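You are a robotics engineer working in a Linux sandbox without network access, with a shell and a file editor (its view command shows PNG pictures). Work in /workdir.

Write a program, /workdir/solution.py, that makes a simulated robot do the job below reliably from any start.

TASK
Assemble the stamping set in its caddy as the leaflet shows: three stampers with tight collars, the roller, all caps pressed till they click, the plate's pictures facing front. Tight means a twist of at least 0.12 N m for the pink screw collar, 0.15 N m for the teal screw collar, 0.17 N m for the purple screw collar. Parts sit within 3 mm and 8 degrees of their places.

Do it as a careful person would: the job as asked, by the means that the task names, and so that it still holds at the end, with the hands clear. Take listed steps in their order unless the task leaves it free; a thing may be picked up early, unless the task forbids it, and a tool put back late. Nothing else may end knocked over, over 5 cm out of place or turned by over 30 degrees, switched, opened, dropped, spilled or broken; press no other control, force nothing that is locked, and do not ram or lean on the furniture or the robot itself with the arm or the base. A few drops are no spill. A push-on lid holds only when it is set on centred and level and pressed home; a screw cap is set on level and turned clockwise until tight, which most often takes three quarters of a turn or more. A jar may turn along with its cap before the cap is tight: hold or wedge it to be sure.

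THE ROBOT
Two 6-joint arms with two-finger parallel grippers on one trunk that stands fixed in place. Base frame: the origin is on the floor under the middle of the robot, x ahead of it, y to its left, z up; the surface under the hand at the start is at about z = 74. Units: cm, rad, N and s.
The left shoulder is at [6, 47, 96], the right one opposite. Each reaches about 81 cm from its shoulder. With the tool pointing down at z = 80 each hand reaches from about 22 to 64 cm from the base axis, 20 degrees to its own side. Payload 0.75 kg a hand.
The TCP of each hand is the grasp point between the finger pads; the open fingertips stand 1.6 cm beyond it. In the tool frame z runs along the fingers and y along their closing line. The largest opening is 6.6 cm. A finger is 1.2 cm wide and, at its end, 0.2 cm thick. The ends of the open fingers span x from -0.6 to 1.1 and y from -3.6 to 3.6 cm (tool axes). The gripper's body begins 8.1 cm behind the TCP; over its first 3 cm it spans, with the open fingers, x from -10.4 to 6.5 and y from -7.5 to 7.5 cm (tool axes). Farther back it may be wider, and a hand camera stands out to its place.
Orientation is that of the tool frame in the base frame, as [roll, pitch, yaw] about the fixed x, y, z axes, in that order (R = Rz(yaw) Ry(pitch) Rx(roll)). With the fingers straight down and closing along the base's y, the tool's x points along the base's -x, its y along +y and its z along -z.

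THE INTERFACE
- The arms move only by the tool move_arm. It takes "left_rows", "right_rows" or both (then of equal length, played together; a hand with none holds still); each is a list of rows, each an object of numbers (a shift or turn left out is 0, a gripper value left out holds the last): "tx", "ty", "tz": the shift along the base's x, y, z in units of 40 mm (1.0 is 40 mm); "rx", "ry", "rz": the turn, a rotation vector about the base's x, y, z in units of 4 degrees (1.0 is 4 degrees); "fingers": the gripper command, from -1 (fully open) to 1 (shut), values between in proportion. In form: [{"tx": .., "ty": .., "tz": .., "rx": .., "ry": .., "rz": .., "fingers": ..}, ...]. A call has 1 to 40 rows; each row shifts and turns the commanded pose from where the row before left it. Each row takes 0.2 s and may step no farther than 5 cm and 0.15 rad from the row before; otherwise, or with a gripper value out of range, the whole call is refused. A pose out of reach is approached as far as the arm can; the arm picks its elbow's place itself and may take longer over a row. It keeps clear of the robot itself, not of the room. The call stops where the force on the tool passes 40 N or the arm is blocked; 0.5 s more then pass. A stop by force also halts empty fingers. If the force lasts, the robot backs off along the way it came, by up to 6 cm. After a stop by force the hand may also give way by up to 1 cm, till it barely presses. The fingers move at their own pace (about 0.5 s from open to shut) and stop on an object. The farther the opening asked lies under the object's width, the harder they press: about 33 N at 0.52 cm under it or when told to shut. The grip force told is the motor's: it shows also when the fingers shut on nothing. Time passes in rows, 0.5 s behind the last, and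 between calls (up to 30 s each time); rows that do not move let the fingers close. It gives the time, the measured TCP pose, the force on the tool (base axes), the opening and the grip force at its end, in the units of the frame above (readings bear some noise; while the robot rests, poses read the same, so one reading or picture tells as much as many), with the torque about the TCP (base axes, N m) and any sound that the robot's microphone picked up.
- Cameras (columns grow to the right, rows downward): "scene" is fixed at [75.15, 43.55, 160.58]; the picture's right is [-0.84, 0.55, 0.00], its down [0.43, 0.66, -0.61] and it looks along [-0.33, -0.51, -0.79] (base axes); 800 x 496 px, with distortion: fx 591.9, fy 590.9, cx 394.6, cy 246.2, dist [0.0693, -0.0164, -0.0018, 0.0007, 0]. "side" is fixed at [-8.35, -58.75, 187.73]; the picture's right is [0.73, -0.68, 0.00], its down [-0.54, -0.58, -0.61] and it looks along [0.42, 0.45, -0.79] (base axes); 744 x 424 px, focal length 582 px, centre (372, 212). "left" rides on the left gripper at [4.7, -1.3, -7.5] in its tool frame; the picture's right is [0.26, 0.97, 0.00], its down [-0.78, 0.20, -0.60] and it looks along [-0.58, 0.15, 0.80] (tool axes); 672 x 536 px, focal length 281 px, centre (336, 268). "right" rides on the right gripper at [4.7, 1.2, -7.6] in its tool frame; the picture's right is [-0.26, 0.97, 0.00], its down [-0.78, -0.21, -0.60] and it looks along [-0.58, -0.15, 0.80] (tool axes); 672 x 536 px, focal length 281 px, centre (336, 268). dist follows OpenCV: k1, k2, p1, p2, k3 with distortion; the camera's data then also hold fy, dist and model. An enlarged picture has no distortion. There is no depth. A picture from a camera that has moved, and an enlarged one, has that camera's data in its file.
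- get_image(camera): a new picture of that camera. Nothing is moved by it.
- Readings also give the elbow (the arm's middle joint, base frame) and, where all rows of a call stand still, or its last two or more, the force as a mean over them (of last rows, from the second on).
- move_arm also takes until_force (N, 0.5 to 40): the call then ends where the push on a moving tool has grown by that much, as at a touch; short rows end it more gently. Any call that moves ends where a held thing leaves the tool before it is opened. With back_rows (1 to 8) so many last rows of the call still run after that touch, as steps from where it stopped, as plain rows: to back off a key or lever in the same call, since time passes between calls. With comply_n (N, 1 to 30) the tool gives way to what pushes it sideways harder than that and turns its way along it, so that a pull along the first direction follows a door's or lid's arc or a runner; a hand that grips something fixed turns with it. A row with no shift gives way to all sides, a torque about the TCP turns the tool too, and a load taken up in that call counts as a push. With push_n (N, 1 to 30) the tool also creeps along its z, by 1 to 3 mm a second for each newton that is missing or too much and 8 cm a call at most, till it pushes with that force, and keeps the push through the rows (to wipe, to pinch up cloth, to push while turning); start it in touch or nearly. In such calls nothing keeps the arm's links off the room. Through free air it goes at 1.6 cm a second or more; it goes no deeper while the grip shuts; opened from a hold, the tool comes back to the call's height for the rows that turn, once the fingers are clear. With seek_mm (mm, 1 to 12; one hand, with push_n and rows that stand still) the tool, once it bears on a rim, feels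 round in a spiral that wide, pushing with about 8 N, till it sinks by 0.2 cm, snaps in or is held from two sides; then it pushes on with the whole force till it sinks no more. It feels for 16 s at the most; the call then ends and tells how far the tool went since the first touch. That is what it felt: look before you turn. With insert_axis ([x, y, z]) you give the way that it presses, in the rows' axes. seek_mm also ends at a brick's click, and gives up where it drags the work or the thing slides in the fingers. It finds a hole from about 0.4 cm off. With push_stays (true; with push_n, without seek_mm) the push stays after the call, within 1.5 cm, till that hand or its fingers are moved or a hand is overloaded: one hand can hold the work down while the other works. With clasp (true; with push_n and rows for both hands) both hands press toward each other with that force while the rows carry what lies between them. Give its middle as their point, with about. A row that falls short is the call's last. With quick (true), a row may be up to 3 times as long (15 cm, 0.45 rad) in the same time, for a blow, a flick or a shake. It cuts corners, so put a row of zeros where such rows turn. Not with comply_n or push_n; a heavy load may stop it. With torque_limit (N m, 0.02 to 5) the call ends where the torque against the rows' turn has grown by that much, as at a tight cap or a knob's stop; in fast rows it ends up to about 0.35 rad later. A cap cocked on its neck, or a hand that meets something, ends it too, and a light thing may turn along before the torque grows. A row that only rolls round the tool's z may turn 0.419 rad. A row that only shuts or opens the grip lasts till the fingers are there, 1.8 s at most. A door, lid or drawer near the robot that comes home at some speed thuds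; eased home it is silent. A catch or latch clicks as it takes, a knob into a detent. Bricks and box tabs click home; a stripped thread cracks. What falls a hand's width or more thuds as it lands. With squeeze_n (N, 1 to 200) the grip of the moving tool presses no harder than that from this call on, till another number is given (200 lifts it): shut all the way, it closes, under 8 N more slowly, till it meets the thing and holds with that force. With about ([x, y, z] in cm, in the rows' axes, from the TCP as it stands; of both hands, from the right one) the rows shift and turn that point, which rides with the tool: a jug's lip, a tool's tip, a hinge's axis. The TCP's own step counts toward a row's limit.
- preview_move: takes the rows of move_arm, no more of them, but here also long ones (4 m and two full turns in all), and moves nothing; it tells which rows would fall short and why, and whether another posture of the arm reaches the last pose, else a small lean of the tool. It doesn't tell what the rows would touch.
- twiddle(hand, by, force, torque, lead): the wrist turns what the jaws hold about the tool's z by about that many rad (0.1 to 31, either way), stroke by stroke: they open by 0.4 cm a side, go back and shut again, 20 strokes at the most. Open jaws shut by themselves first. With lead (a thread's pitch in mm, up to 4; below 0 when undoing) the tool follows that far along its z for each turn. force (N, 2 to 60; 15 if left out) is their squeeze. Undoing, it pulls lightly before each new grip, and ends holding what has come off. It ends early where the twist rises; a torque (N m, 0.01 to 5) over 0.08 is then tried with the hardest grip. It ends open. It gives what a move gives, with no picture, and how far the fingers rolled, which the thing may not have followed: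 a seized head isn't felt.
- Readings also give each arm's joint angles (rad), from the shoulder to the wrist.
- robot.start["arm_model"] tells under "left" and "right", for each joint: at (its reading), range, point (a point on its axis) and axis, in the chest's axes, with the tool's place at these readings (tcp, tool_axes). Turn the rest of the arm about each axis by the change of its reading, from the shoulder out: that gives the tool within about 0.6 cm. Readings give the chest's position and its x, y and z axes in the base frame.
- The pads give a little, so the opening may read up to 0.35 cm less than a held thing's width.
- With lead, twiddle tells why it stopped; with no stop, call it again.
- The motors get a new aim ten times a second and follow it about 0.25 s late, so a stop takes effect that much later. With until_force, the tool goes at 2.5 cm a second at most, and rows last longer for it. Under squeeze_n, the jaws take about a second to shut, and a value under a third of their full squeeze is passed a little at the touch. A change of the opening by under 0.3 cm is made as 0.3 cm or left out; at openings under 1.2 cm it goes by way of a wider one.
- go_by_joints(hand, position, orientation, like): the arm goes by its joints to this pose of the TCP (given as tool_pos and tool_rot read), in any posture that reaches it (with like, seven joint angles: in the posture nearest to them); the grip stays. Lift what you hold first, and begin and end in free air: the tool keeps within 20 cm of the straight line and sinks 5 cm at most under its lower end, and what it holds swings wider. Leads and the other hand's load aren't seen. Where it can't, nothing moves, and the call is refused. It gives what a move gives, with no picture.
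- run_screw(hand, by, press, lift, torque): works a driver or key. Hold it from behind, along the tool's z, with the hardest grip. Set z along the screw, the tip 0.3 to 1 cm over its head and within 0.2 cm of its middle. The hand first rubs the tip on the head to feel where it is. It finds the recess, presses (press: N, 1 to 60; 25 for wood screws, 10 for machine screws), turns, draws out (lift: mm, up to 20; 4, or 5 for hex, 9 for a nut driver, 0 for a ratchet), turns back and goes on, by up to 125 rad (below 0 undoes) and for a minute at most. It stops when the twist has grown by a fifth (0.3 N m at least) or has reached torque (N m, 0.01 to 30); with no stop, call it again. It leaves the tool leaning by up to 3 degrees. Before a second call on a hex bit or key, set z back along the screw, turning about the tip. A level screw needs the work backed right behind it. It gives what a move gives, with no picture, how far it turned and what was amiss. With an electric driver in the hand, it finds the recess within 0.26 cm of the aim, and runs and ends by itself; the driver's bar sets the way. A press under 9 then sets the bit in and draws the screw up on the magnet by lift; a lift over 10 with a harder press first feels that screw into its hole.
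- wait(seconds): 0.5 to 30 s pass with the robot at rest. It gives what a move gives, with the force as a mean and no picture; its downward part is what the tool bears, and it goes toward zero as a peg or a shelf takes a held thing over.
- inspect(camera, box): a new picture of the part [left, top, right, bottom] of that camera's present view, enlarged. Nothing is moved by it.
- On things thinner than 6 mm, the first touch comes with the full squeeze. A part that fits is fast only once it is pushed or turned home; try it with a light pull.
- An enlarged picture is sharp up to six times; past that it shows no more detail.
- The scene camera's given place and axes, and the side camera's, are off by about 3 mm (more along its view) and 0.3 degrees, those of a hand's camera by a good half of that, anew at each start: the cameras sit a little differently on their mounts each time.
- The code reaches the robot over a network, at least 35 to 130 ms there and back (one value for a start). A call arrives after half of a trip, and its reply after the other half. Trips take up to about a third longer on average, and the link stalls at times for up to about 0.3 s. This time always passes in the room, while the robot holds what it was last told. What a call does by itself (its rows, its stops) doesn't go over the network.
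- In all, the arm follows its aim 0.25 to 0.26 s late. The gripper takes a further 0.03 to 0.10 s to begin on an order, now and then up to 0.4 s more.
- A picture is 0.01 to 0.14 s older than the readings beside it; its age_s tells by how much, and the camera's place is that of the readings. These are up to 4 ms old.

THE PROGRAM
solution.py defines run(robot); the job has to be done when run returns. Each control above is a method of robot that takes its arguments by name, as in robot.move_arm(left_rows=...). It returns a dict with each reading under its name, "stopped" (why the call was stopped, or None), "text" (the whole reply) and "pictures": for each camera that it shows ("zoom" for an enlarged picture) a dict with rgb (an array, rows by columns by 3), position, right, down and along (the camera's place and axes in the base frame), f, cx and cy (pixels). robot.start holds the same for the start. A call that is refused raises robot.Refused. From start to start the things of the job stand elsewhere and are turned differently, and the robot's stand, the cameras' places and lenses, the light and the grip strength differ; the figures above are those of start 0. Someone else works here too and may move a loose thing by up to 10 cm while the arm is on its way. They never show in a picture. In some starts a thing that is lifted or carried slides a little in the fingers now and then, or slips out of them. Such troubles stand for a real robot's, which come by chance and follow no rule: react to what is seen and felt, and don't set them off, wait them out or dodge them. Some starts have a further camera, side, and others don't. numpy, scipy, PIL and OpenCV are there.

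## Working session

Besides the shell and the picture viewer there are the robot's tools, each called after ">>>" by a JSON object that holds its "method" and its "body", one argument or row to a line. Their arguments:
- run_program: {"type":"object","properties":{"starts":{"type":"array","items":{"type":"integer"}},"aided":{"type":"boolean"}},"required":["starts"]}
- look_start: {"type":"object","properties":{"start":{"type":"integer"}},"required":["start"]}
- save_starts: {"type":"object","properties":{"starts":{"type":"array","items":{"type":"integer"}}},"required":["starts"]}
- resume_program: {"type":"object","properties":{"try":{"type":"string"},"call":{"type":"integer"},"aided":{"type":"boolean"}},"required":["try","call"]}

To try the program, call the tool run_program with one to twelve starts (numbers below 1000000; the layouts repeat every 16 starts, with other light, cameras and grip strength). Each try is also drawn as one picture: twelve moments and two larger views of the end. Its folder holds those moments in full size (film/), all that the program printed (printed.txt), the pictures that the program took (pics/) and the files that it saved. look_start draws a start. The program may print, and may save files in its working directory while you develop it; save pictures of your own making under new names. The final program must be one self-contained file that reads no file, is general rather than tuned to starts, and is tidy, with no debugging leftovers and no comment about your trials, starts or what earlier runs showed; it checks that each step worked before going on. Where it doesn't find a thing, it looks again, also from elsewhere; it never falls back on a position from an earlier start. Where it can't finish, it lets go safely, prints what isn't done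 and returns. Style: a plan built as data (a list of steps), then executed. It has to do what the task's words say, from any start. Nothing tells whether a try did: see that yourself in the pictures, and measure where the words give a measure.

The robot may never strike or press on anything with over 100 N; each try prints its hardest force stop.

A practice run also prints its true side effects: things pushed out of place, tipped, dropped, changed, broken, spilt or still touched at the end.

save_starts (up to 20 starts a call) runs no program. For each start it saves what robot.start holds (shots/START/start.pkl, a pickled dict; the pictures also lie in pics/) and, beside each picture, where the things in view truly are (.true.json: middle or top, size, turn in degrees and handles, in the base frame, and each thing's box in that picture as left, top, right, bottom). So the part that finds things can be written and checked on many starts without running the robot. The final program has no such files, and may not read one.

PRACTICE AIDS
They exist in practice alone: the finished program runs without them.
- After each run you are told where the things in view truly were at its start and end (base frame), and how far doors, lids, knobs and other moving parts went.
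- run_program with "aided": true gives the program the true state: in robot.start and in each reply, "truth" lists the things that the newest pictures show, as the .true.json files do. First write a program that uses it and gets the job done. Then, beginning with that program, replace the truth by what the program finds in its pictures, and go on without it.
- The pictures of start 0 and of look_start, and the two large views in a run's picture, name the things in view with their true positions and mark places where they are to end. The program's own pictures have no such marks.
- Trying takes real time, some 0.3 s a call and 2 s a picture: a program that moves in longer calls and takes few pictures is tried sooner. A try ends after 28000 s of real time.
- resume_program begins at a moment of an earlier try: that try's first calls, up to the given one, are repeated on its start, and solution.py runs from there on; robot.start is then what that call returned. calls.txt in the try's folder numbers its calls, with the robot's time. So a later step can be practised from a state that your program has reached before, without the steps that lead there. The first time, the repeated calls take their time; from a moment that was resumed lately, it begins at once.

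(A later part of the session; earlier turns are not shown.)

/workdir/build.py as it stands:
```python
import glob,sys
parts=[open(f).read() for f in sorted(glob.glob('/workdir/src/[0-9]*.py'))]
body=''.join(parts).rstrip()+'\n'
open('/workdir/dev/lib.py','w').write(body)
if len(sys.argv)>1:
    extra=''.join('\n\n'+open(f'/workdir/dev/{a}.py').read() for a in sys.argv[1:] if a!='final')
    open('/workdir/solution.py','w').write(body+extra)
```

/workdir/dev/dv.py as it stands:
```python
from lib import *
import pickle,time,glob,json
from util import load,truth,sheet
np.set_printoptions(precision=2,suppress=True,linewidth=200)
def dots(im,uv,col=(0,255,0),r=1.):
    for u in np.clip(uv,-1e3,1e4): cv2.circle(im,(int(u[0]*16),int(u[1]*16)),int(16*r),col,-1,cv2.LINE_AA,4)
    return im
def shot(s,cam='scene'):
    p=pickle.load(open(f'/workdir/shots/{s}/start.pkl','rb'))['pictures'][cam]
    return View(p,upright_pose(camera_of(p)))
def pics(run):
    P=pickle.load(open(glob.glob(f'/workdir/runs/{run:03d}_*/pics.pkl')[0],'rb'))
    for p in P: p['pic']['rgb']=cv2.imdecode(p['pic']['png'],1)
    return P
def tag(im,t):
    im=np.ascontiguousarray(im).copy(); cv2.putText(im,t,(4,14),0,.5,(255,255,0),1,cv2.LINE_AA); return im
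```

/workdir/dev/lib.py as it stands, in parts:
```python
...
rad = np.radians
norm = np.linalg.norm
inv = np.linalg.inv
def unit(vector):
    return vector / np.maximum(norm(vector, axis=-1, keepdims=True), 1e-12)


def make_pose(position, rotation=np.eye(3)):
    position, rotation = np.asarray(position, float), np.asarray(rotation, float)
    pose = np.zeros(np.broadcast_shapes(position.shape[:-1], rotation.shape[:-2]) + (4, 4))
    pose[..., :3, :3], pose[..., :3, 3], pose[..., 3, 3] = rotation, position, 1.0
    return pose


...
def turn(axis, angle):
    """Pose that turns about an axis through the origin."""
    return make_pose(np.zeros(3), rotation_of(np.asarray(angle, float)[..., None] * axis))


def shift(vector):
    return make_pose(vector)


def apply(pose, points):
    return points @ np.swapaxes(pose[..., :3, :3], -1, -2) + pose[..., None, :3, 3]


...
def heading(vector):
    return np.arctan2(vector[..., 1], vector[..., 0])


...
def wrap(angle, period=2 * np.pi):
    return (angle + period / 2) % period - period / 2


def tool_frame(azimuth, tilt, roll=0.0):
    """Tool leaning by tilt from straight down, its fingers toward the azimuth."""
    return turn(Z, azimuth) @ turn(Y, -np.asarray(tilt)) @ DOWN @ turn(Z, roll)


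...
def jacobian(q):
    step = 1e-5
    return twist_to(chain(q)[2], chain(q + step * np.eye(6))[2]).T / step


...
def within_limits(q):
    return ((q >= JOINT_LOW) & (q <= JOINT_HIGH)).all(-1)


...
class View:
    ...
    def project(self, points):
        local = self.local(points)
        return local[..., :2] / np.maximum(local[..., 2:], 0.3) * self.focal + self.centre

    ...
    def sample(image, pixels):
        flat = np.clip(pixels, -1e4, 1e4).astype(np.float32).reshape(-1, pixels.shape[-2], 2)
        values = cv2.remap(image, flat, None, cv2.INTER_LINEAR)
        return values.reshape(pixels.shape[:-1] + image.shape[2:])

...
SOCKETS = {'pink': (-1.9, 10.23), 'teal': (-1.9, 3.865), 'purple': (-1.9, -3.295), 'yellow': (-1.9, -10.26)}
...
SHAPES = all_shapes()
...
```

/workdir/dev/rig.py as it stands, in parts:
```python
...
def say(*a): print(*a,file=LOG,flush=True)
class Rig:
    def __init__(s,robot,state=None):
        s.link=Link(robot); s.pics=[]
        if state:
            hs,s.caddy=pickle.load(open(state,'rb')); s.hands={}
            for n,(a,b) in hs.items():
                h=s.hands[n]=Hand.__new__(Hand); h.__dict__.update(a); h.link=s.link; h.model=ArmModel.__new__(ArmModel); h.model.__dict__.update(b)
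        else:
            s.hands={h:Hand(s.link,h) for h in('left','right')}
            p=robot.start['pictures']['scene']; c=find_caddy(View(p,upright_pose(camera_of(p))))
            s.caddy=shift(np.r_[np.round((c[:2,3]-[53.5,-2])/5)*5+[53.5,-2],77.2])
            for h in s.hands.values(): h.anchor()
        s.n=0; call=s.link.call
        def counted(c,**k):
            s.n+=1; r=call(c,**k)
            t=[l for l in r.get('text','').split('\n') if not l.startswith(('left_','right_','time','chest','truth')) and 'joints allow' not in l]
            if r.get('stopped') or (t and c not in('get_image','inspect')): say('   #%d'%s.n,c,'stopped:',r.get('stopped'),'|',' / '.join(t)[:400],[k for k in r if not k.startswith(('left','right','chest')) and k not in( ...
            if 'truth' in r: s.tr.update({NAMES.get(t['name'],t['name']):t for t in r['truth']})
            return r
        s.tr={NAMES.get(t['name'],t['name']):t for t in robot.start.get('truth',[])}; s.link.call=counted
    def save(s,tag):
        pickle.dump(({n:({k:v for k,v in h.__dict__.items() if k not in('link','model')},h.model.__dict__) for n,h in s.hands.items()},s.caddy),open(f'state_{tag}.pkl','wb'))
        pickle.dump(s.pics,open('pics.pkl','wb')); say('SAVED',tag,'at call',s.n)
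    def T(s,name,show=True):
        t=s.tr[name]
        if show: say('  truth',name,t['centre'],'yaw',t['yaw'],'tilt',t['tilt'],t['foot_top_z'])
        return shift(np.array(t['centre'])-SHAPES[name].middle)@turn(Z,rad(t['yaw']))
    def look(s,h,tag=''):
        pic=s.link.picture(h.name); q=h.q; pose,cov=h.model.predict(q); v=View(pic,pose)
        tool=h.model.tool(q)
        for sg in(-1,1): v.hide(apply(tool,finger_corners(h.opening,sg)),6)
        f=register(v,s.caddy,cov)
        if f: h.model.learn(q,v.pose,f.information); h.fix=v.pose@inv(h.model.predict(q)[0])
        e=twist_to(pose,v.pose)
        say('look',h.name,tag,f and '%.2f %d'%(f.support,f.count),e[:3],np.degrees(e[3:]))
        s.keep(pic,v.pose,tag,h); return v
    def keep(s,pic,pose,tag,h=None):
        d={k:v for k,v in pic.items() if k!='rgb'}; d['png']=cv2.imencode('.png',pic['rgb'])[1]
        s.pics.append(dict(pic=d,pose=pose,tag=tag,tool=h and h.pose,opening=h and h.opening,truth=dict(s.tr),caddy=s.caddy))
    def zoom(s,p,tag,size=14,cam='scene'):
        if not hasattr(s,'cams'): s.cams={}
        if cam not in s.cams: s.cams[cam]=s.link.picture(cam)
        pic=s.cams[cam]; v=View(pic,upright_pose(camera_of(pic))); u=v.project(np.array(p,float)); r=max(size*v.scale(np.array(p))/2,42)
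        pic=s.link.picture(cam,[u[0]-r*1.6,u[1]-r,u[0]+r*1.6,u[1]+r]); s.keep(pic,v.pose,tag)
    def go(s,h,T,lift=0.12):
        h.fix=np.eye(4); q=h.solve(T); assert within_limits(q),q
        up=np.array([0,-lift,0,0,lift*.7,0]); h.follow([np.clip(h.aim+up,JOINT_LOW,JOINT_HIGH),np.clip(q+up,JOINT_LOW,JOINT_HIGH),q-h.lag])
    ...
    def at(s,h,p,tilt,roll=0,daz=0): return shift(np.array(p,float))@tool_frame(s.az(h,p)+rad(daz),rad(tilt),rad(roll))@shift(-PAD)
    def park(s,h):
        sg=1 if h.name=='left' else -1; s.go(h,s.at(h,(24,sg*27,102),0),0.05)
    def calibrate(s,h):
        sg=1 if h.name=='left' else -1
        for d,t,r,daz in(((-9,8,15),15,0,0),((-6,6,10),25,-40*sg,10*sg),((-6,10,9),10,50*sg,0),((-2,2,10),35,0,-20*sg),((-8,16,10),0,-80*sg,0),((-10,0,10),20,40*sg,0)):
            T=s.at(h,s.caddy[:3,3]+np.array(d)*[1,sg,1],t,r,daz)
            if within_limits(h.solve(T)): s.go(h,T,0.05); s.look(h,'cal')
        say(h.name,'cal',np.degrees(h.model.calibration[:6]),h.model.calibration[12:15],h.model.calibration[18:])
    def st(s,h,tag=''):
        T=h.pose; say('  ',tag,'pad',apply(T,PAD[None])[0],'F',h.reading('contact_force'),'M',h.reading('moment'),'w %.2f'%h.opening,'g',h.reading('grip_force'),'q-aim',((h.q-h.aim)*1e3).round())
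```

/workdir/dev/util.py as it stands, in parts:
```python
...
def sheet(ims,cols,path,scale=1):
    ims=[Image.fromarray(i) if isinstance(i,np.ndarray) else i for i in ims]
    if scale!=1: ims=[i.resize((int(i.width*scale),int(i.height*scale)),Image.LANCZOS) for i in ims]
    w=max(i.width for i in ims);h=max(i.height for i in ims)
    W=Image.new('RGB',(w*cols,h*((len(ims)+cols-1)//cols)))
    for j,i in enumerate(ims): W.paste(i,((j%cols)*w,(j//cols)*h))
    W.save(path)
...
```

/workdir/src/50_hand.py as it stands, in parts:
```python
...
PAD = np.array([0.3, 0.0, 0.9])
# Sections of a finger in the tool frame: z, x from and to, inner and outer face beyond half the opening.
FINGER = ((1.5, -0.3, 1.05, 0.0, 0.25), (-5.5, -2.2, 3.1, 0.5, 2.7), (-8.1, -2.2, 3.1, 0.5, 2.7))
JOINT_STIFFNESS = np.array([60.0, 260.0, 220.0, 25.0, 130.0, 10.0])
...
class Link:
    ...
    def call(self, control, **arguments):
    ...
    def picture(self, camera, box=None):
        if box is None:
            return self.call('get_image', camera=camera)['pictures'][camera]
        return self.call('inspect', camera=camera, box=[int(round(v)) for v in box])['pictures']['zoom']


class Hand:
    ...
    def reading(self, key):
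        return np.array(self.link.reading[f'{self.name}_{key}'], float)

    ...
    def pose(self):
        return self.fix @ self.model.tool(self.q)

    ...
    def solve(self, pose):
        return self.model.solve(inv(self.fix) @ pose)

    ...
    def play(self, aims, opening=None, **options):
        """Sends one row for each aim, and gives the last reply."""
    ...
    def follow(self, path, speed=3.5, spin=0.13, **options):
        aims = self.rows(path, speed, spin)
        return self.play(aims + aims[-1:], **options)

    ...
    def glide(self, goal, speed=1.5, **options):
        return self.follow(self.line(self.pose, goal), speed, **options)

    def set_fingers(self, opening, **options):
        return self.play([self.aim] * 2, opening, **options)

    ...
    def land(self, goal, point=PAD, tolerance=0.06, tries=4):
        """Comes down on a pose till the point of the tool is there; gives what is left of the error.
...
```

```bash
cd /workdir; sed -i 's/^PAD = .*/PAD = np.array([0.45, 0.0, 0.9])/; s/^JOINT_STIFFNESS = .*/JOINT_STIFFNESS = np.array([150.0, 330.0, 220.0, 40.0, 85.0, 12.0])/; s/^FINGER = ((1.5, -0.3, 1.05/FINGER = ((1.5, -0.15, 1.05/' src/50_hand.py
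python - <<'E'
p='/workdir/dev/rig.py'; t=open(p).read()
t=t.replace("not l.startswith(('left_','right_','time','chest','truth'))","not l.startswith(('left_','right_','time','chest','truth','stop'))")
t=t.replace("""' / '.join(t)[:400],[k for k in r if not k.startswith(('left','right','chest')) and k not in('stopped','text','time','pictures','truth')])""","""' / '.join(t)[:400])""")
t=t.replace("@turn(Z,rad(t['yaw']))","@turn(Z,rad(t['yaw']+30*('barrel' in name)+90*(name=='plate')))")
t=t.replace("""        say('look',h.name,tag,f and '%.2f %d'%(f.support,f.count),e[:3],np.degrees(e[3:]))""","""        if not f or norm(e[:3])>.2: say('look',h.name,tag,f and '%.2f %d'%(f.support,f.count),e[:3],np.degrees(e[3:]))""")
t+='''    def pick(s,h,name,height,tilt,goal,hg=None,squeeze=200,roll=0,width=None):
        say('PICK',name,'call',s.n); hg=hg or h; sh=SHAPES[name]; s.link.picture('scene'); B=s.T(name)
        az=s.az(h,goal[:3,3]); G=shift(height*Z)@tool_frame(az,rad(tilt),rad(roll))@shift(-PAD); d=wrap(s.az(h,B[:3,3])-az-heading(B[:3,0]))
        if sh.symmetry: d=np.round(d/sh.symmetry)*sh.symmetry
        K=turn(Z,d); w=width or sh.grips[0].width
        h.set_fingers(min(6.6,w+2)); s.go(h,B@K@G@shift(-6*Z),.15); s.look(h,'pre '+name); h.glide(B@K@G@shift(-1.5*Z)); h.land(B@K@G,tries=2,tolerance=.1); s.look(h,'at '+name)
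        h.set_fingers(0,squeeze_n=squeeze); s.st(h,'closed'); s.look(h,'closed '+name); B2=s.T(name); H=inv(h.pose)@make_pose(B2[:3,3],(B@K)[:3,:3])
        h.glide(shift(5*Z)@h.pose); s.look(h,'lifted '+name); s.T(name); say('  expect',apply(h.pose@H,sh.middle[None])[0],'w',h.opening); return H
    def over(s,h,name,H,goal):
        sh=SHAPES[name]; s.go(h,shift(2*Z)@goal@inv(H),.17); s.look(h,'hover '+name); B=s.T(name); e=apply(B,sh.middle[None])[0]-apply(h.pose@H,sh.middle[None])[0]; say('  diff',e)
        H[:]=inv(h.pose)@shift(e)@h.pose@H
        say('  land',h.land(shift(.3*Z)@goal@inv(H),H[:3,3])); s.look(h,'low '+name); s.T(name)
    def down(s,h,name,H,goal,steps):
        for k in steps:
            h.play([h.solve(shift(-k*Z)@goal@inv(H))-h.lag]*3); say('   cmd %.2f foot'%-k,(h.pose@H)[:3,3]-goal[:3,3],'F',h.reading('contact_force'))
        s.look(h,'down '+name); s.T(name)
    def push(s,h,name,H,goal,forces):
        q=h.q
        for F in forces:
            J=jacobian(q); h.play([q-h.lag+J[:3].T@(-F*Z)/100/JOINT_STIFFNESS]*3); say('   push %.0f foot'%F,(h.pose@H)[:3,3]-goal[:3,3],'F',h.reading('contact_force'))
            if h.link.reading['stopped']: break
        s.look(h,'pushed '+name); s.T(name); h.follow([h.q-h.lag])
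    def release(s,h,name):
        h.follow([h.q-h.lag]); h.set_fingers(min(6.6,h.opening+1.4),squeeze_n=200); p=h.pose; h.glide(p@shift(-5*Z)); s.look(h,'after '+name); B=s.T(name); s.zoom(B[:3,3],'after '+name,10,'side'); s.save(name.replace(' ','_')); return B
'''
open(p,'w').write(t)
E
cat > dev/m2.py <<'E'
def run(robot):
    s=Rig(robot,'/workdir/runs/010_start1/state_touch.pkl'); L,R=s.hands['left'],s.hands['right']; s.n=74
    sock=s.caddy@shift(np.r_[SOCKETS['purple'],0])
    n='purple barrel'; H=s.pick(L,n,4.3,28,sock); s.over(L,n,H,sock); s.down(L,n,H,sock,(.3,.8,1.3,1.7,2.1,2.5)); s.push(L,n,H,sock,(5,10,15)); B=s.release(L,n)
    top=shift(np.r_[sock[:2,3],B[2,3]+5.2])
    n='purple jelly'; H=s.pick(L,n,2.0,28,top,squeeze=12); s.over(L,n,H,top); s.down(L,n,H,top,(.2,.5,.8,1.1,1.4)); J=s.release(L,n); s.park(L)
    n='purple collar'; H=s.pick(R,n,.85,0,top); g=shift(1.2*Z)@top; s.over(R,n,H,g); s.down(R,n,H,top,(-1,-.5,0,.3,.6,.9,1.2)); s.save('collar_on')
    for i in range(6):
        r=s.link.call('twiddle',hand='right',by=1.57,force=20,torque=.2,lead=2); R.aim=R.q-R.lag; s.st(R,'tw'); s.look(R,'twiddled'); s.T(n); s.T('purple barrel')
    R.glide(R.pose@shift(-5*Z)); s.look(R,'after collar'); s.T(n); s.zoom(top[:3,3],'after collar',10,'side'); s.save('collar')
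E
python build.py rig m2
```

```text
(no output)
```

>>> {"method": "resume_program", "body": {
  "try": "010_start1",
  "call": 74,
  "aided": true
}}

```text
start 1: the program crashed; ended at 113 s after 2 calls; force stops 2, the hardest at 47 N; side effects: none; picture: runs/011_start1/film.png
truly, at the start (base frame, cm): pink stamper barrel middle [57.1, 6.2, 77.4], turned 66.0 degrees; small jelly head middle [42.3, 31.3, 74.9], turned -90.0 degrees; teal stamper barrel middle [57.4, 29.4, 77.4], turned -80.0 degrees; medium jelly head middle [34.9, 28.2, 76.0], turned 126.0 degrees; purple stamper barrel middle [32.3, 16.6, 77.4], turned -25.0 degrees; large jelly head middle [45.7, 22.1, 76.0], turned -113.0 degrees; roller handle middle [60.4, -21.8, 79.8], turned 87.0 degrees; refill roll middle [46.9, -31.3, 77.2], turned -90.0 degrees; winter picture plate middle [32.4, -11.5, 77.8], turned -90.0 degrees; pink screw collar middle [54.0, -21.0, 75.6], turned -90.0 degrees; pink dust cap middle [32.3, -29.5, 75.8], turned -90.0 degrees; teal screw collar middle [39.5, -29.5, 75.6], turned -90.0 degrees; teal dust cap middle [31.1, -0.9, 75.8], turned -142.0 degrees; purple screw collar middle [39.5, -21.2, 75.6], turned -90.0 degrees; purple dust cap middle [31.9, 8.2, 75.8], turned 38.0 degrees; yellow end cap middle [46.7, -21.2, 75.4], turned -90.0 degrees
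truly, at the end (base frame, cm): pink stamper barrel middle [57.1, 6.2, 77.4], turned 65.0 degrees; small jelly head middle [42.3, 31.3, 74.9], turned -90.0 degrees; teal stamper barrel middle [57.4, 29.4, 77.4], turned -80.0 degrees; medium jelly head middle [34.9, 28.2, 76.0], turned 126.0 degrees; purple stamper barrel middle [32.3, 16.6, 77.4], turned -25.0 degrees; large jelly head middle [45.7, 22.1, 76.0], turned -113.0 degrees; roller handle middle [60.4, -21.8, 79.8], turned 87.0 degrees; refill roll middle [46.9, -31.3, 77.2], turned -90.0 degrees; winter picture plate middle [32.4, -11.5, 77.8], turned -90.0 degrees; pink screw collar middle [54.0, -21.0, 75.6], turned -90.0 degrees; pink dust cap middle [32.3, -29.5, 75.8], turned -90.0 degrees; teal screw collar middle [39.5, -29.5, 75.6], turned -90.0 degrees; teal dust cap middle [31.1, -0.9, 75.8], turned -142.0 degrees; purple screw collar middle [39.5, -21.2, 75.6], turned -90.0 degrees; purple dust cap middle [31.9, 8.2, 75.8], turned 38.0 degrees; yellow end cap middle [46.7, -21.2, 75.4], turned -90.0 degrees
Traceback (most recent call last):
  File "solution.py", line 918, in run
    n='purple barrel'; H=s.pick(L,n,4.3,28,sock); s.over(L,n,H,sock); s.down(L,n,H,sock,(.3,.8,1.3,1.7,2.1,2.5)); s.push(L,n,H,sock,(5,10,15)); B=s.release(L,n)
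                         ~~~~~~^^^^^^^^^^^^^^^^^
  File "solution.py", line 894, in pick
    h.set_fingers(min(6.6,w+2)); s.go(h,B@K@G@shift(-6*Z),.15); s.look(h,'pre '+name); h.glide(B@K@G@shift(-1.5*Z)); h.land(B@K@G,tries=2,tolerance=.1); s.look(h,'at '+name)
                                 ~~~~^^^^^^^^^^^^^^^^^^^^^^^^^
  File "solution.py", line 875, in go
    h.fix=np.eye(4); q=h.solve(T); assert within_limits(q),q
                                          ~~~~~~~~~~~~~^^^
AssertionError: [-0.87  0.07  2.36  0.1   0.22 -0.18]
```

```bash
cd /workdir; ls runs; cat runs/011*/log.txt
```

```text
002_start0
003_start0
004_start0
005_start0
006_start1
007_start10
007_start11
007_start15
007_start6
008_start1
009_start1
010_start1
011_start1
PICK purple barrel call 74
  truth purple barrel [32.3, 16.6, 77.4] yaw -25.0 tilt 0 [74.8, 80.0]
```

```bash
cd /workdir; python - <<'E'
p='/workdir/dev/rig.py'; t=open(p).read()
t=t.replace("""        K=turn(Z,d); w=""","""        d=next(d+k*np.pi/3 for k in(0,1,-1,2,-2) if within_limits(h.solve(B@turn(Z,d+k*np.pi/3)@G@shift(np.array([0,-6.,0])[:,None]*Z))).all())
        K=turn(Z,d); w=""")
open(p,'w').write(t)
E
python build.py rig m2
```

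```text
(no output)
```

>>> {"method": "resume_program", "body": {
  "try": "010_start1",
  "call": 74,
  "aided": true
}}

```text
start 1: the program ran to its end; ended at 325 s after 108 calls; force stops 0; side effects: set barrel large is still touched; set collar large is still touched; picture: runs/012_start1/film.png
truly, at the start (base frame, cm): pink stamper barrel middle [57.1, 6.2, 77.4], turned 66.0 degrees; small jelly head middle [42.3, 31.3, 74.9], turned -90.0 degrees; teal stamper barrel middle [57.4, 29.4, 77.4], turned -80.0 degrees; medium jelly head middle [34.9, 28.2, 76.0], turned 126.0 degrees; purple stamper barrel middle [32.3, 16.6, 77.4], turned -25.0 degrees; large jelly head middle [45.7, 22.1, 76.0], turned -113.0 degrees; roller handle middle [60.4, -21.8, 79.8], turned 87.0 degrees; refill roll middle [46.9, -31.3, 77.2], turned -90.0 degrees; winter picture plate middle [32.4, -11.5, 77.8], turned -90.0 degrees; pink screw collar middle [54.0, -21.0, 75.6], turned -90.0 degrees; pink dust cap middle [32.3, -29.5, 75.8], turned -90.0 degrees; teal screw collar middle [39.5, -29.5, 75.6], turned -90.0 degrees; teal dust cap middle [31.1, -0.9, 75.8], turned -142.0 degrees; purple screw collar middle [39.5, -21.2, 75.6], turned -90.0 degrees; purple dust cap middle [31.9, 8.2, 75.8], turned 38.0 degrees; yellow end cap middle [46.7, -21.2, 75.4], turned -90.0 degrees
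truly, at the end (base frame, cm): pink stamper barrel middle [57.1, 6.2, 77.4], turned 65.0 degrees; small jelly head middle [42.3, 31.3, 74.9], turned -90.0 degrees; teal stamper barrel middle [57.4, 29.4, 77.4], turned -80.0 degrees; medium jelly head middle [34.9, 28.2, 76.0], turned 126.0 degrees; purple stamper barrel middle [46.3, -5.9, 81.2], turned -86.0 degrees; large jelly head middle [46.1, -6.0, 84.2], turned 130.0 degrees; roller handle middle [60.4, -21.8, 79.8], turned 87.0 degrees; refill roll middle [46.9, -31.3, 77.2], turned -90.0 degrees; winter picture plate middle [32.2, -11.5, 77.8], turned -90.0 degrees; pink screw collar middle [54.0, -21.0, 75.6], turned -90.0 degrees; pink dust cap middle [32.3, -29.5, 75.8], turned -90.0 degrees; teal screw collar middle [39.5, -29.5, 75.6], turned -90.0 degrees; teal dust cap middle [31.1, -0.9, 75.8], turned -142.0 degrees; purple screw collar middle [46.6, -7.2, 84.3], turned 161.0 degrees; purple dust cap middle [31.9, 8.2, 75.8], turned 38.0 degrees; yellow end cap middle [46.7, -21.2, 75.4], turned -90.0 degrees
```

```bash
cd /workdir; cat runs/012*/log.txt
```

```text
PICK purple barrel call 74
  truth purple barrel [32.3, 16.6, 77.4] yaw -25.0 tilt 0 [74.8, 80.0]
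   closed pad [32.29 16.43 78.94] F [-1.  -0.2  2.4] M [ 0.15 -0.06  0.08] w 4.06 g 33.2 q-aim [ -9.  75.   7.  78. -53. -90.]
  truth purple barrel [32.3, 16.6, 77.4] yaw -25.0 tilt 0 [74.8, 80.0]
  truth purple barrel [31.6, 17.2, 81.3] yaw -26.0 tilt 2 [78.6, 83.9]
  expect [31.68 17.17 81.35] w 4.06
  truth purple barrel [45.5, -5.8, 83.0] yaw -94.0 tilt 2 [80.3, 85.7]
  diff [-0.18 -0.   -0.01]
  land [ 0.   -0.02 -0.03]
  truth purple barrel [46.6, -5.3, 80.1] yaw -90.0 tilt 0 [77.5, 82.7]
   cmd -0.30 foot [ 0.09 -0.03 -0.22] F [ 0.1 -0.4  2.6]
   cmd -0.80 foot [ 0.17 -0.12 -0.44] F [ 1.2 -2.1  5. ]
   cmd -1.30 foot [ 0.15 -0.18 -0.48] F [-5.5  5.8  8.3]
   cmd -1.70 foot [ 0.19 -0.3  -0.5 ] F [-8.5  9.5 12.1]
   cmd -2.10 foot [ 0.35 -0.54 -0.46] F [-8.2 10.5  8.8]
   cmd -2.50 foot [ 0.21 -0.36 -1.56] F [-3.1  4.1  7.9]
  truth purple barrel [46.8, -5.5, 78.3] yaw -90.0 tilt 2 [75.5, 81.0]
   push 5 foot [ 0.2  -0.39 -1.55] F [-8.1 11.4  9. ]
   push 10 foot [ 0.2  -0.37 -1.57] F [ 1.7 -1.7 12.4]
   push 15 foot [ 0.14 -0.3  -1.64] F [ 5.1 -6.5 18.2]
  truth purple barrel [46.8, -5.4, 78.2] yaw -90.0 tilt 1 [75.6, 80.8]
  truth purple barrel [46.8, -5.5, 78.2] yaw -90.0 tilt 0 [75.6, 80.8]
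SAVED purple_barrel at call 111
PICK purple jelly call 111
  truth purple jelly [45.7, 22.1, 76.0] yaw -113.0 tilt 0 [74.8, 77.3]
look left pre purple jelly None [0. 0. 0.] [0. 0. 0.]
look left at purple jelly None [0. 0. 0.] [0. 0. 0.]
   closed pad [46.02 22.04 76.58] F [-4.9  6.   2.7] M [-0.18 -0.1  -0.15] w 3.02 g 9.9 q-aim [ -9.  67.   6.  62. -41. -76.]
look left closed purple jelly None [0. 0. 0.] [0. 0. 0.]
  truth purple jelly [45.8, 22.0, 76.0] yaw -112.0 tilt 0 [74.8, 77.3]
look left lifted purple jelly None [0. 0. 0.] [0. 0. 0.]
  truth purple jelly [45.6, 22.1, 80.0] yaw -112.0 tilt 1 [78.8, 81.3]
  expect [45.65 22.04 80.01] w 3.02
  truth purple jelly [46.4, -5.5, 84.7] yaw 165.0 tilt 2 [83.4, 86.0]
  diff [ 0.05 -0.01 -0.02]
  land [-0.01  0.03  0.04]
  truth purple jelly [46.6, -5.3, 82.4] yaw 168.0 tilt 0 [81.1, 83.6]
   cmd -0.20 foot [-0.02  0.   -0.02] F [-3.   3.8  5.2]
   cmd -0.50 foot [ 0.06 -0.05 -0.08] F [-2.1  2.2  5.2]
   cmd -0.80 foot [ 0.14 -0.11 -0.2 ] F [-4.4  6.4  6.4]
   cmd -1.10 foot [ 0.22 -0.19 -0.36] F [-4.1  5.3  6.9]
   cmd -1.40 foot [ 0.34 -0.23 -0.47] F [-3.   2.8  8.1]
  truth purple jelly [46.8, -5.4, 81.6] yaw 170.0 tilt 14 [79.8, 83.4]
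  truth purple jelly [46.8, -5.5, 81.6] yaw 170.0 tilt 14 [79.8, 83.4]
SAVED purple_jelly at call 139
PICK purple collar call 140
  truth purple collar [39.5, -21.2, 75.6] yaw -90.0 tilt 0 [74.8, 76.4]
   closed pad [ 39.55 -21.33  75.47] F [2.4 1.1 6. ] M [-0.18  0.08 -0.03] w 4.76 g 32.8 q-aim [ 3.  8.  0. -6.  1.  8.]
  truth purple collar [39.5, -21.2, 75.6] yaw -90.0 tilt 1 [74.8, 76.5]
  truth purple collar [38.8, -21.7, 79.2] yaw -90.0 tilt 2 [78.3, 80.1]
  expect [ 38.62 -21.49  79.19] w 4.76
  truth purple collar [46.4, -5.5, 84.8] yaw -82.0 tilt 1 [83.9, 85.6]
  diff [ 0.16 -0.18  0.09]
  land [-0.14 -0.11 -0.34]
  truth purple collar [46.5, -5.4, 82.7] yaw -82.0 tilt 1 [81.9, 83.5]
   cmd 1.00 foot [-0.15 -0.05  1.22] F [-9.6 -9.5 -0.7]
   cmd 0.50 foot [-0.08  0.04  1.13] F [-11.6 -11.7   1.6]
   cmd 0.00 foot [0.1  0.3  1.01] F [1.9 1.9 2.5]
   cmd -0.30 foot [0.12 0.3  0.7 ] F [1.7 1.7 3.3]
   cmd -0.60 foot [0.15 0.31 0.61] F [-1.5 -2.8  6.6]
   cmd -0.90 foot [0.23 0.35 0.57] F [2.6 1.3 8.3]
   cmd -1.20 foot [0.28 0.39 0.47] F [1.3 0.9 9.5]
  truth purple collar [46.9, -4.9, 82.0] yaw -82.0 tilt 5 [81.0, 83.1]
SAVED collar_on at call 167
   #168 twiddle stopped: None | fingers rolled: 1.571 / strokes: 2
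   tw pad [46.94 -5.26 81.3 ] F [0.7 1.4 1.5] M [-0.01  0.11  0.04] w 6.61 g 0.1 q-aim [-1. 20. 13. -5. -2. -7.]
  truth purple collar [47.5, -6.0, 81.6] yaw -156.0 tilt 43 [78.7, 84.4]
  truth purple barrel [46.7, -5.4, 78.2] yaw -93.0 tilt 0 [75.6, 80.8]
   #170 twiddle stopped: the grip shut on nothing | fingers rolled: 0.89 / strokes: 2
   tw pad [47.06 -5.4  80.09] F [-9.5 -8.5  2.2] M [ 0.09 -0.1  -0.04] w 4.96 g 18.9 q-aim [-1. 20. 13. -5. -2. -7.]
  truth purple collar [46.9, -6.7, 81.3] yaw 158.0 tilt 60 [78.1, 84.5]
  truth purple barrel [46.7, -5.4, 78.2] yaw -90.0 tilt 0 [75.6, 80.8]
   #172 twiddle stopped: the jaws are shut, and hold nothing | fingers rolled: 0.0 / strokes: 0
   tw pad [47.02 -5.38 80.08] F [-2.2 -2.2  3.6] M [ 0.03 -0.04  0.03] w 4.93 g 20.7 q-aim [-1. 20. 13. -5. -2. -7.]
  truth purple collar [46.9, -6.7, 81.3] yaw 157.0 tilt 59 [78.1, 84.5]
  truth purple barrel [46.7, -5.4, 78.2] yaw -90.0 tilt 1 [75.6, 80.8]
   #174 twiddle stopped: the jaws are shut, and hold nothing | fingers rolled: 0.0 / strokes: 0
   tw pad [47.02 -5.37 80.06] F [-4.  -3.3  3.1] M [ 0.11 -0.11  0.  ] w 4.93 g 20.7 q-aim [-1. 20. 13. -5. -2. -7.]
  truth purple collar [47.0, -6.7, 81.3] yaw 156.0 tilt 59 [78.2, 84.4]
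  truth purple barrel [46.7, -5.4, 78.2] yaw -90.0 tilt 1 [75.6, 80.9]
   #176 twiddle stopped: the jaws are shut, and hold nothing | fingers rolled: 0.0 / strokes: 0
   tw pad [47.01 -5.37 80.07] F [-3.  -2.4  3.3] M [ 0.08 -0.06 -0.01] w 4.93 g 21.0 q-aim [-1. 20. 13. -5. -2. -7.]
  truth purple collar [47.0, -6.7, 81.3] yaw 155.0 tilt 58 [78.2, 84.4]
  truth purple barrel [46.7, -5.4, 78.2] yaw -91.0 tilt 1 [75.6, 80.9]
   #178 twiddle stopped: the jaws are shut, and hold nothing | fingers rolled: 0.0 / strokes: 0
   tw pad [46.99 -5.42 80.08] F [-10.9 -10.7   1.3] M [ 0.24 -0.09  0.02] w 4.93 g 20.6 q-aim [-1. 20. 13. -5. -2. -7.]
  truth purple collar [46.9, -6.7, 81.3] yaw 155.0 tilt 58 [78.2, 84.4]
  truth purple barrel [46.7, -5.4, 78.2] yaw -91.0 tilt 1 [75.6, 80.9]
look right after collar None [0. 0. 0.] [0. 0. 0.]
  truth purple collar [46.6, -7.2, 84.3] yaw 161.0 tilt 58 [81.1, 87.4]
SAVED collar at call 182
```

```bash
cd /workdir/dev; sed -n '60,70p' ../runs/010_start1/calls.txt | tr '\n' ';'; python - <<'E'
from dv import *
P=pics(12)
def crop(p):
    im=p['pic']['rgb']
    if p['tool'] is not None: return im[110:370,180:500]
    h,w=im.shape[:2]; return cv2.resize(im[h//2-208:h//2+208,w//2-256:w//2+256],(320,260),interpolation=cv2.INTER_AREA)
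sheet([tag(crop(p),p['tag']) for p in P if 'twid' not in p['tag']],6,'../tmp/a.png')
E
```

```text
60 96.9 s move_arm;61 98.1 s move_arm;62 99.3 s move_arm;63 100.5 s move_arm;64 101.7 s move_arm;65 102.8 s move_arm;66 104.0 s move_arm;67 105.2 s move_arm;68 106.4 s move_arm;69 107.4 s move_arm;70 107.5 s get_image;
```

View /workdir/tmp/a.png

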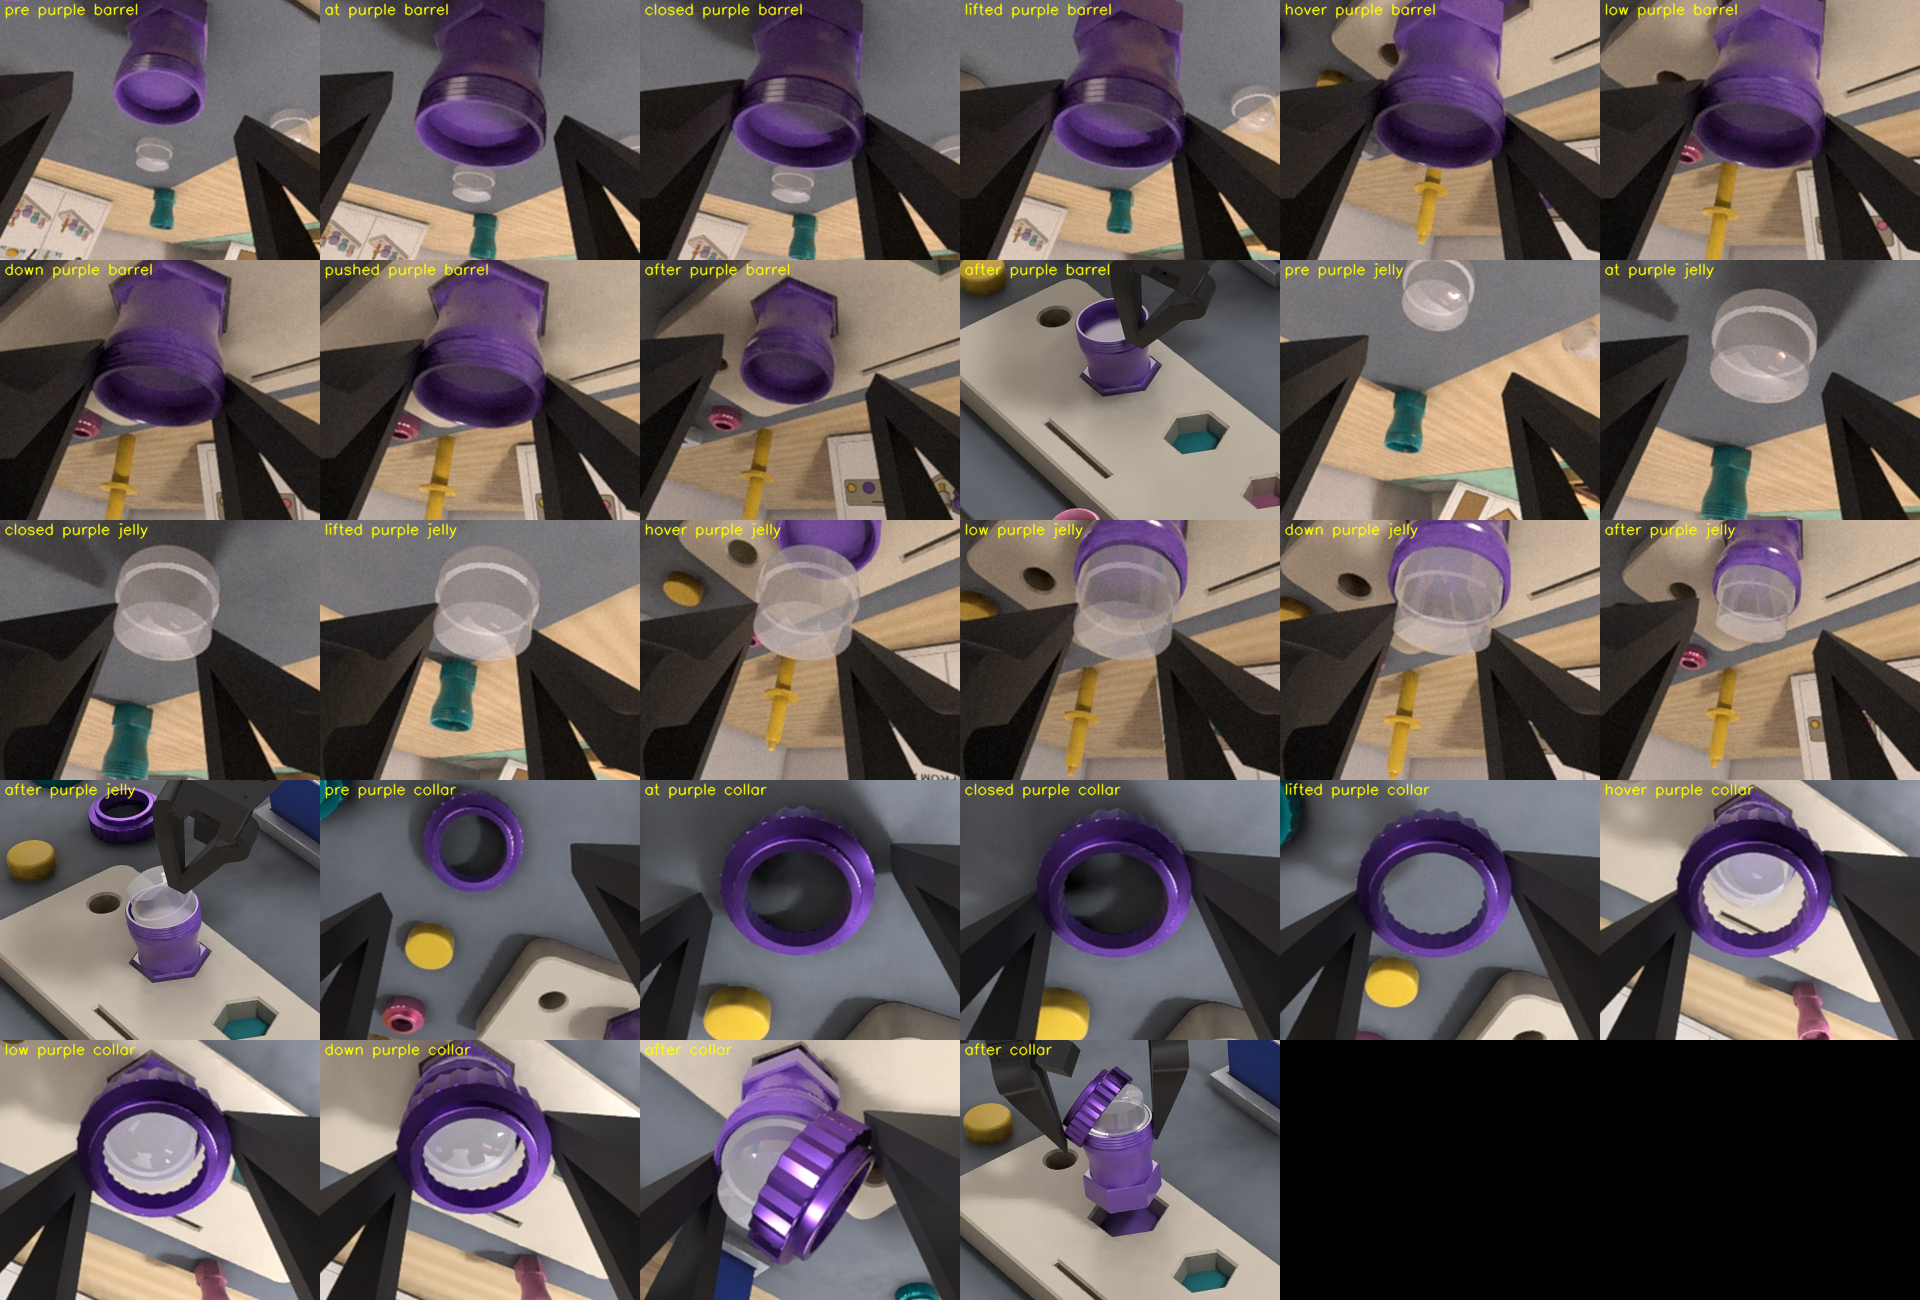

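```bash
cd /workdir; sed -i 's/^        s.n=0; call=s.link.call/        s.n=0 if state else 2; call=s.link.call/' dev/rig.py
cat > dev/m3.py <<'E'
def run(robot):
    s=Rig(robot); L,R=s.hands['left'],s.hands['right']
    s.park(R); s.calibrate(L); s.park(L); s.calibrate(R); s.park(R); s.link.picture('side'); s.link.picture('scene')
    for h,st in ((L,[((40,20,88),0,0),((50,20,88),0,60),((48,14,87),15,-60),((36,8,86),0,-30),((36,24,86),0,120),((42,2,86),15,60),((52,12,88),30,0),((34,16,87),0,-110),((56,8,88),35,-30),((56,22,87),25,0)]),
                 (R,[((40,-24,86),0,0),((50,-24,88),0,60),((46,-18,86),15,-60),((36,-26,86),0,-90),((42,-28,85),0,120),((54,-24,91),20,0),((38,-10,87),10,30),((54,-18,90),30,-20),((58,-30,91),20,-50)])):
        for i,(p,t,r) in enumerate(st):
            T=s.at(h,p,t,r)
            if not within_limits(h.solve(T)): continue
            s.go(h,T,.05); v=s.look(h,'st')
            for n in SHAPES:
                B=s.T(n,False); c=apply(B,SHAPES[n].middle[None])[0]; u=v.project(apply(B,SHAPES[n].points)); lo,hi=u.min(0),u.max(0)
                if norm(c-v.eye)>25 or (lo<8).any() or (hi>[664,528]).any() or v.sample(v.clear,u[None]).mean()<.9: continue
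                m=(lo+hi)/2; r=max((hi-lo).max()*.62,50); pic=s.link.picture(h.name,[max(m[0]-r*1.25,0),max(m[1]-r,0),min(m[0]+r*1.25,672),min(m[1]+r,536)]); s.keep(pic,v.pose,n,h)
        s.park(h)
    s.save('shapes')
E
python build.py rig m3
```

```text
(no output)
```

>>> {"method": "run_program", "body": {
  "starts": [4],
  "aided": true
}}

```text
start 4: the program ran to its end; ended at 128 s after 102 calls; force stops 0; side effects: none; picture: runs/013_start4/film.png
truly, at the start (base frame, cm): pink stamper barrel middle [57.8, 14.1, 77.4], turned 91.0 degrees; small jelly head middle [53.3, 21.9, 76.0], turned -150.0 degrees; teal stamper barrel middle [63.1, -9.4, 77.4], turned 105.0 degrees; medium jelly head middle [47.3, 23.3, 76.0], turned 104.0 degrees; purple stamper barrel middle [36.2, 28.4, 77.4], turned 137.0 degrees; large jelly head middle [36.0, 21.0, 76.0], turned -167.0 degrees; roller handle middle [71.6, -29.0, 79.8], turned -120.0 degrees; refill roll middle [53.0, -31.1, 77.2], turned 72.0 degrees; winter picture plate middle [37.4, -11.5, 77.8], turned -90.0 degrees; pink screw collar middle [59.2, -19.7, 75.6], turned 77.0 degrees; pink dust cap middle [37.3, -29.5, 75.8], turned -90.0 degrees; teal screw collar middle [44.5, -29.5, 75.6], turned -90.0 degrees; teal dust cap middle [37.3, 1.0, 75.8], turned -90.0 degrees; purple screw collar middle [46.1, -20.7, 75.6], turned -94.0 degrees; purple dust cap middle [37.7, 10.0, 75.8], turned -90.0 degrees; yellow end cap middle [51.7, -21.2, 75.4], turned -90.0 degrees
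truly, at the end (base frame, cm): pink stamper barrel middle [57.8, 14.1, 77.4], turned 91.0 degrees; small jelly head middle [53.3, 21.9, 76.0], turned -150.0 degrees; teal stamper barrel middle [63.1, -9.4, 77.4], turned 105.0 degrees; medium jelly head middle [47.3, 23.3, 76.0], turned 104.0 degrees; purple stamper barrel middle [36.2, 28.4, 77.4], turned 137.0 degrees; large jelly head middle [36.0, 21.0, 76.0], turned -167.0 degrees; roller handle middle [71.6, -29.0, 79.8], turned -120.0 degrees; refill roll middle [53.0, -31.1, 77.2], turned 72.0 degrees; winter picture plate middle [37.4, -11.5, 77.8], turned -90.0 degrees; pink screw collar middle [59.2, -19.7, 75.6], turned 77.0 degrees; pink dust cap middle [37.3, -29.5, 75.8], turned -90.0 degrees; teal screw collar middle [44.5, -29.5, 75.6], turned -90.0 degrees; teal dust cap middle [37.3, 1.0, 75.8], turned -90.0 degrees; purple screw collar middle [46.1, -20.7, 75.6], turned -94.0 degrees; purple dust cap middle [37.7, 10.0, 75.8], turned -90.0 degrees; yellow end cap middle [51.7, -21.2, 75.4], turned -90.0 degrees
```

```bash
cd /workdir/dev; cat ../runs/013*/log.txt; python - <<'E'
from dv import *
import collections
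P=pics(13); print(collections.Counter(p['tag'] for p in P))
ims=[]
for n in ('pink barrel','purple barrel','teal jelly','pink collar','teal cap','end cap','roll','handle'):
    Q=[p for p in P if p['tag']==n]
    el=lambda p: unit(p['pose'][:3,3]-np.array(p['truth'][n]['centre']))[2]
    Q.sort(key=el)
    if Q: ims.append(tag(cv2.resize(Q[0]['pic']['rgb'],(480,384),interpolation=cv2.INTER_AREA),n))
sheet(ims,4,'../tmp/a.png')
E
```

```text
look left cal 0.97 216 [-0.24 -1.05 -0.12] [ 4.11 -1.55  4.93]
look left cal 0.99 223 [-0.2  -0.07  0.04] [-0.21 -0.22 -0.17]
left cal [-1.01  0.45 -0.66  5.72  1.06 -6.78] [ 0.16 -0.06 -0.12] [-0.04 -0.84  0.28]
look right cal 0.97 237 [ 0.34  0.6  -0.1 ] [-2.31 -1.9   1.52]
look right cal 0.97 217 [-0.11 -0.2  -0.11] [-0.04 -0.1   0.15]
look right cal 0.93 268 [-0.13  0.17  0.12] [-0.29 -0.03 -0.07]
right cal [ 1.11  1.03 -0.45 -3.39  0.34  0.39] [-0.23 -0.09  0.01] [ 0.08  0.25 -0.05]
look left st None [0. 0. 0.] [0. 0. 0.]
look right st None [0. 0. 0.] [0. 0. 0.]
SAVED shapes at call 102
Counter({'st': 19, 'cal': 12, 'purple jelly': 5, 'pink barrel': 4, 'pink cap': 4, 'teal collar': 3, 'teal jelly': 2, 'purple collar': 2, 'end cap': 2, 'pink collar': 2, 'plate': 2, 'pink jelly': 1, 'purple cap': 1, 'purple barrel': 1, 'roll': 1, 'teal cap': 1})
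```

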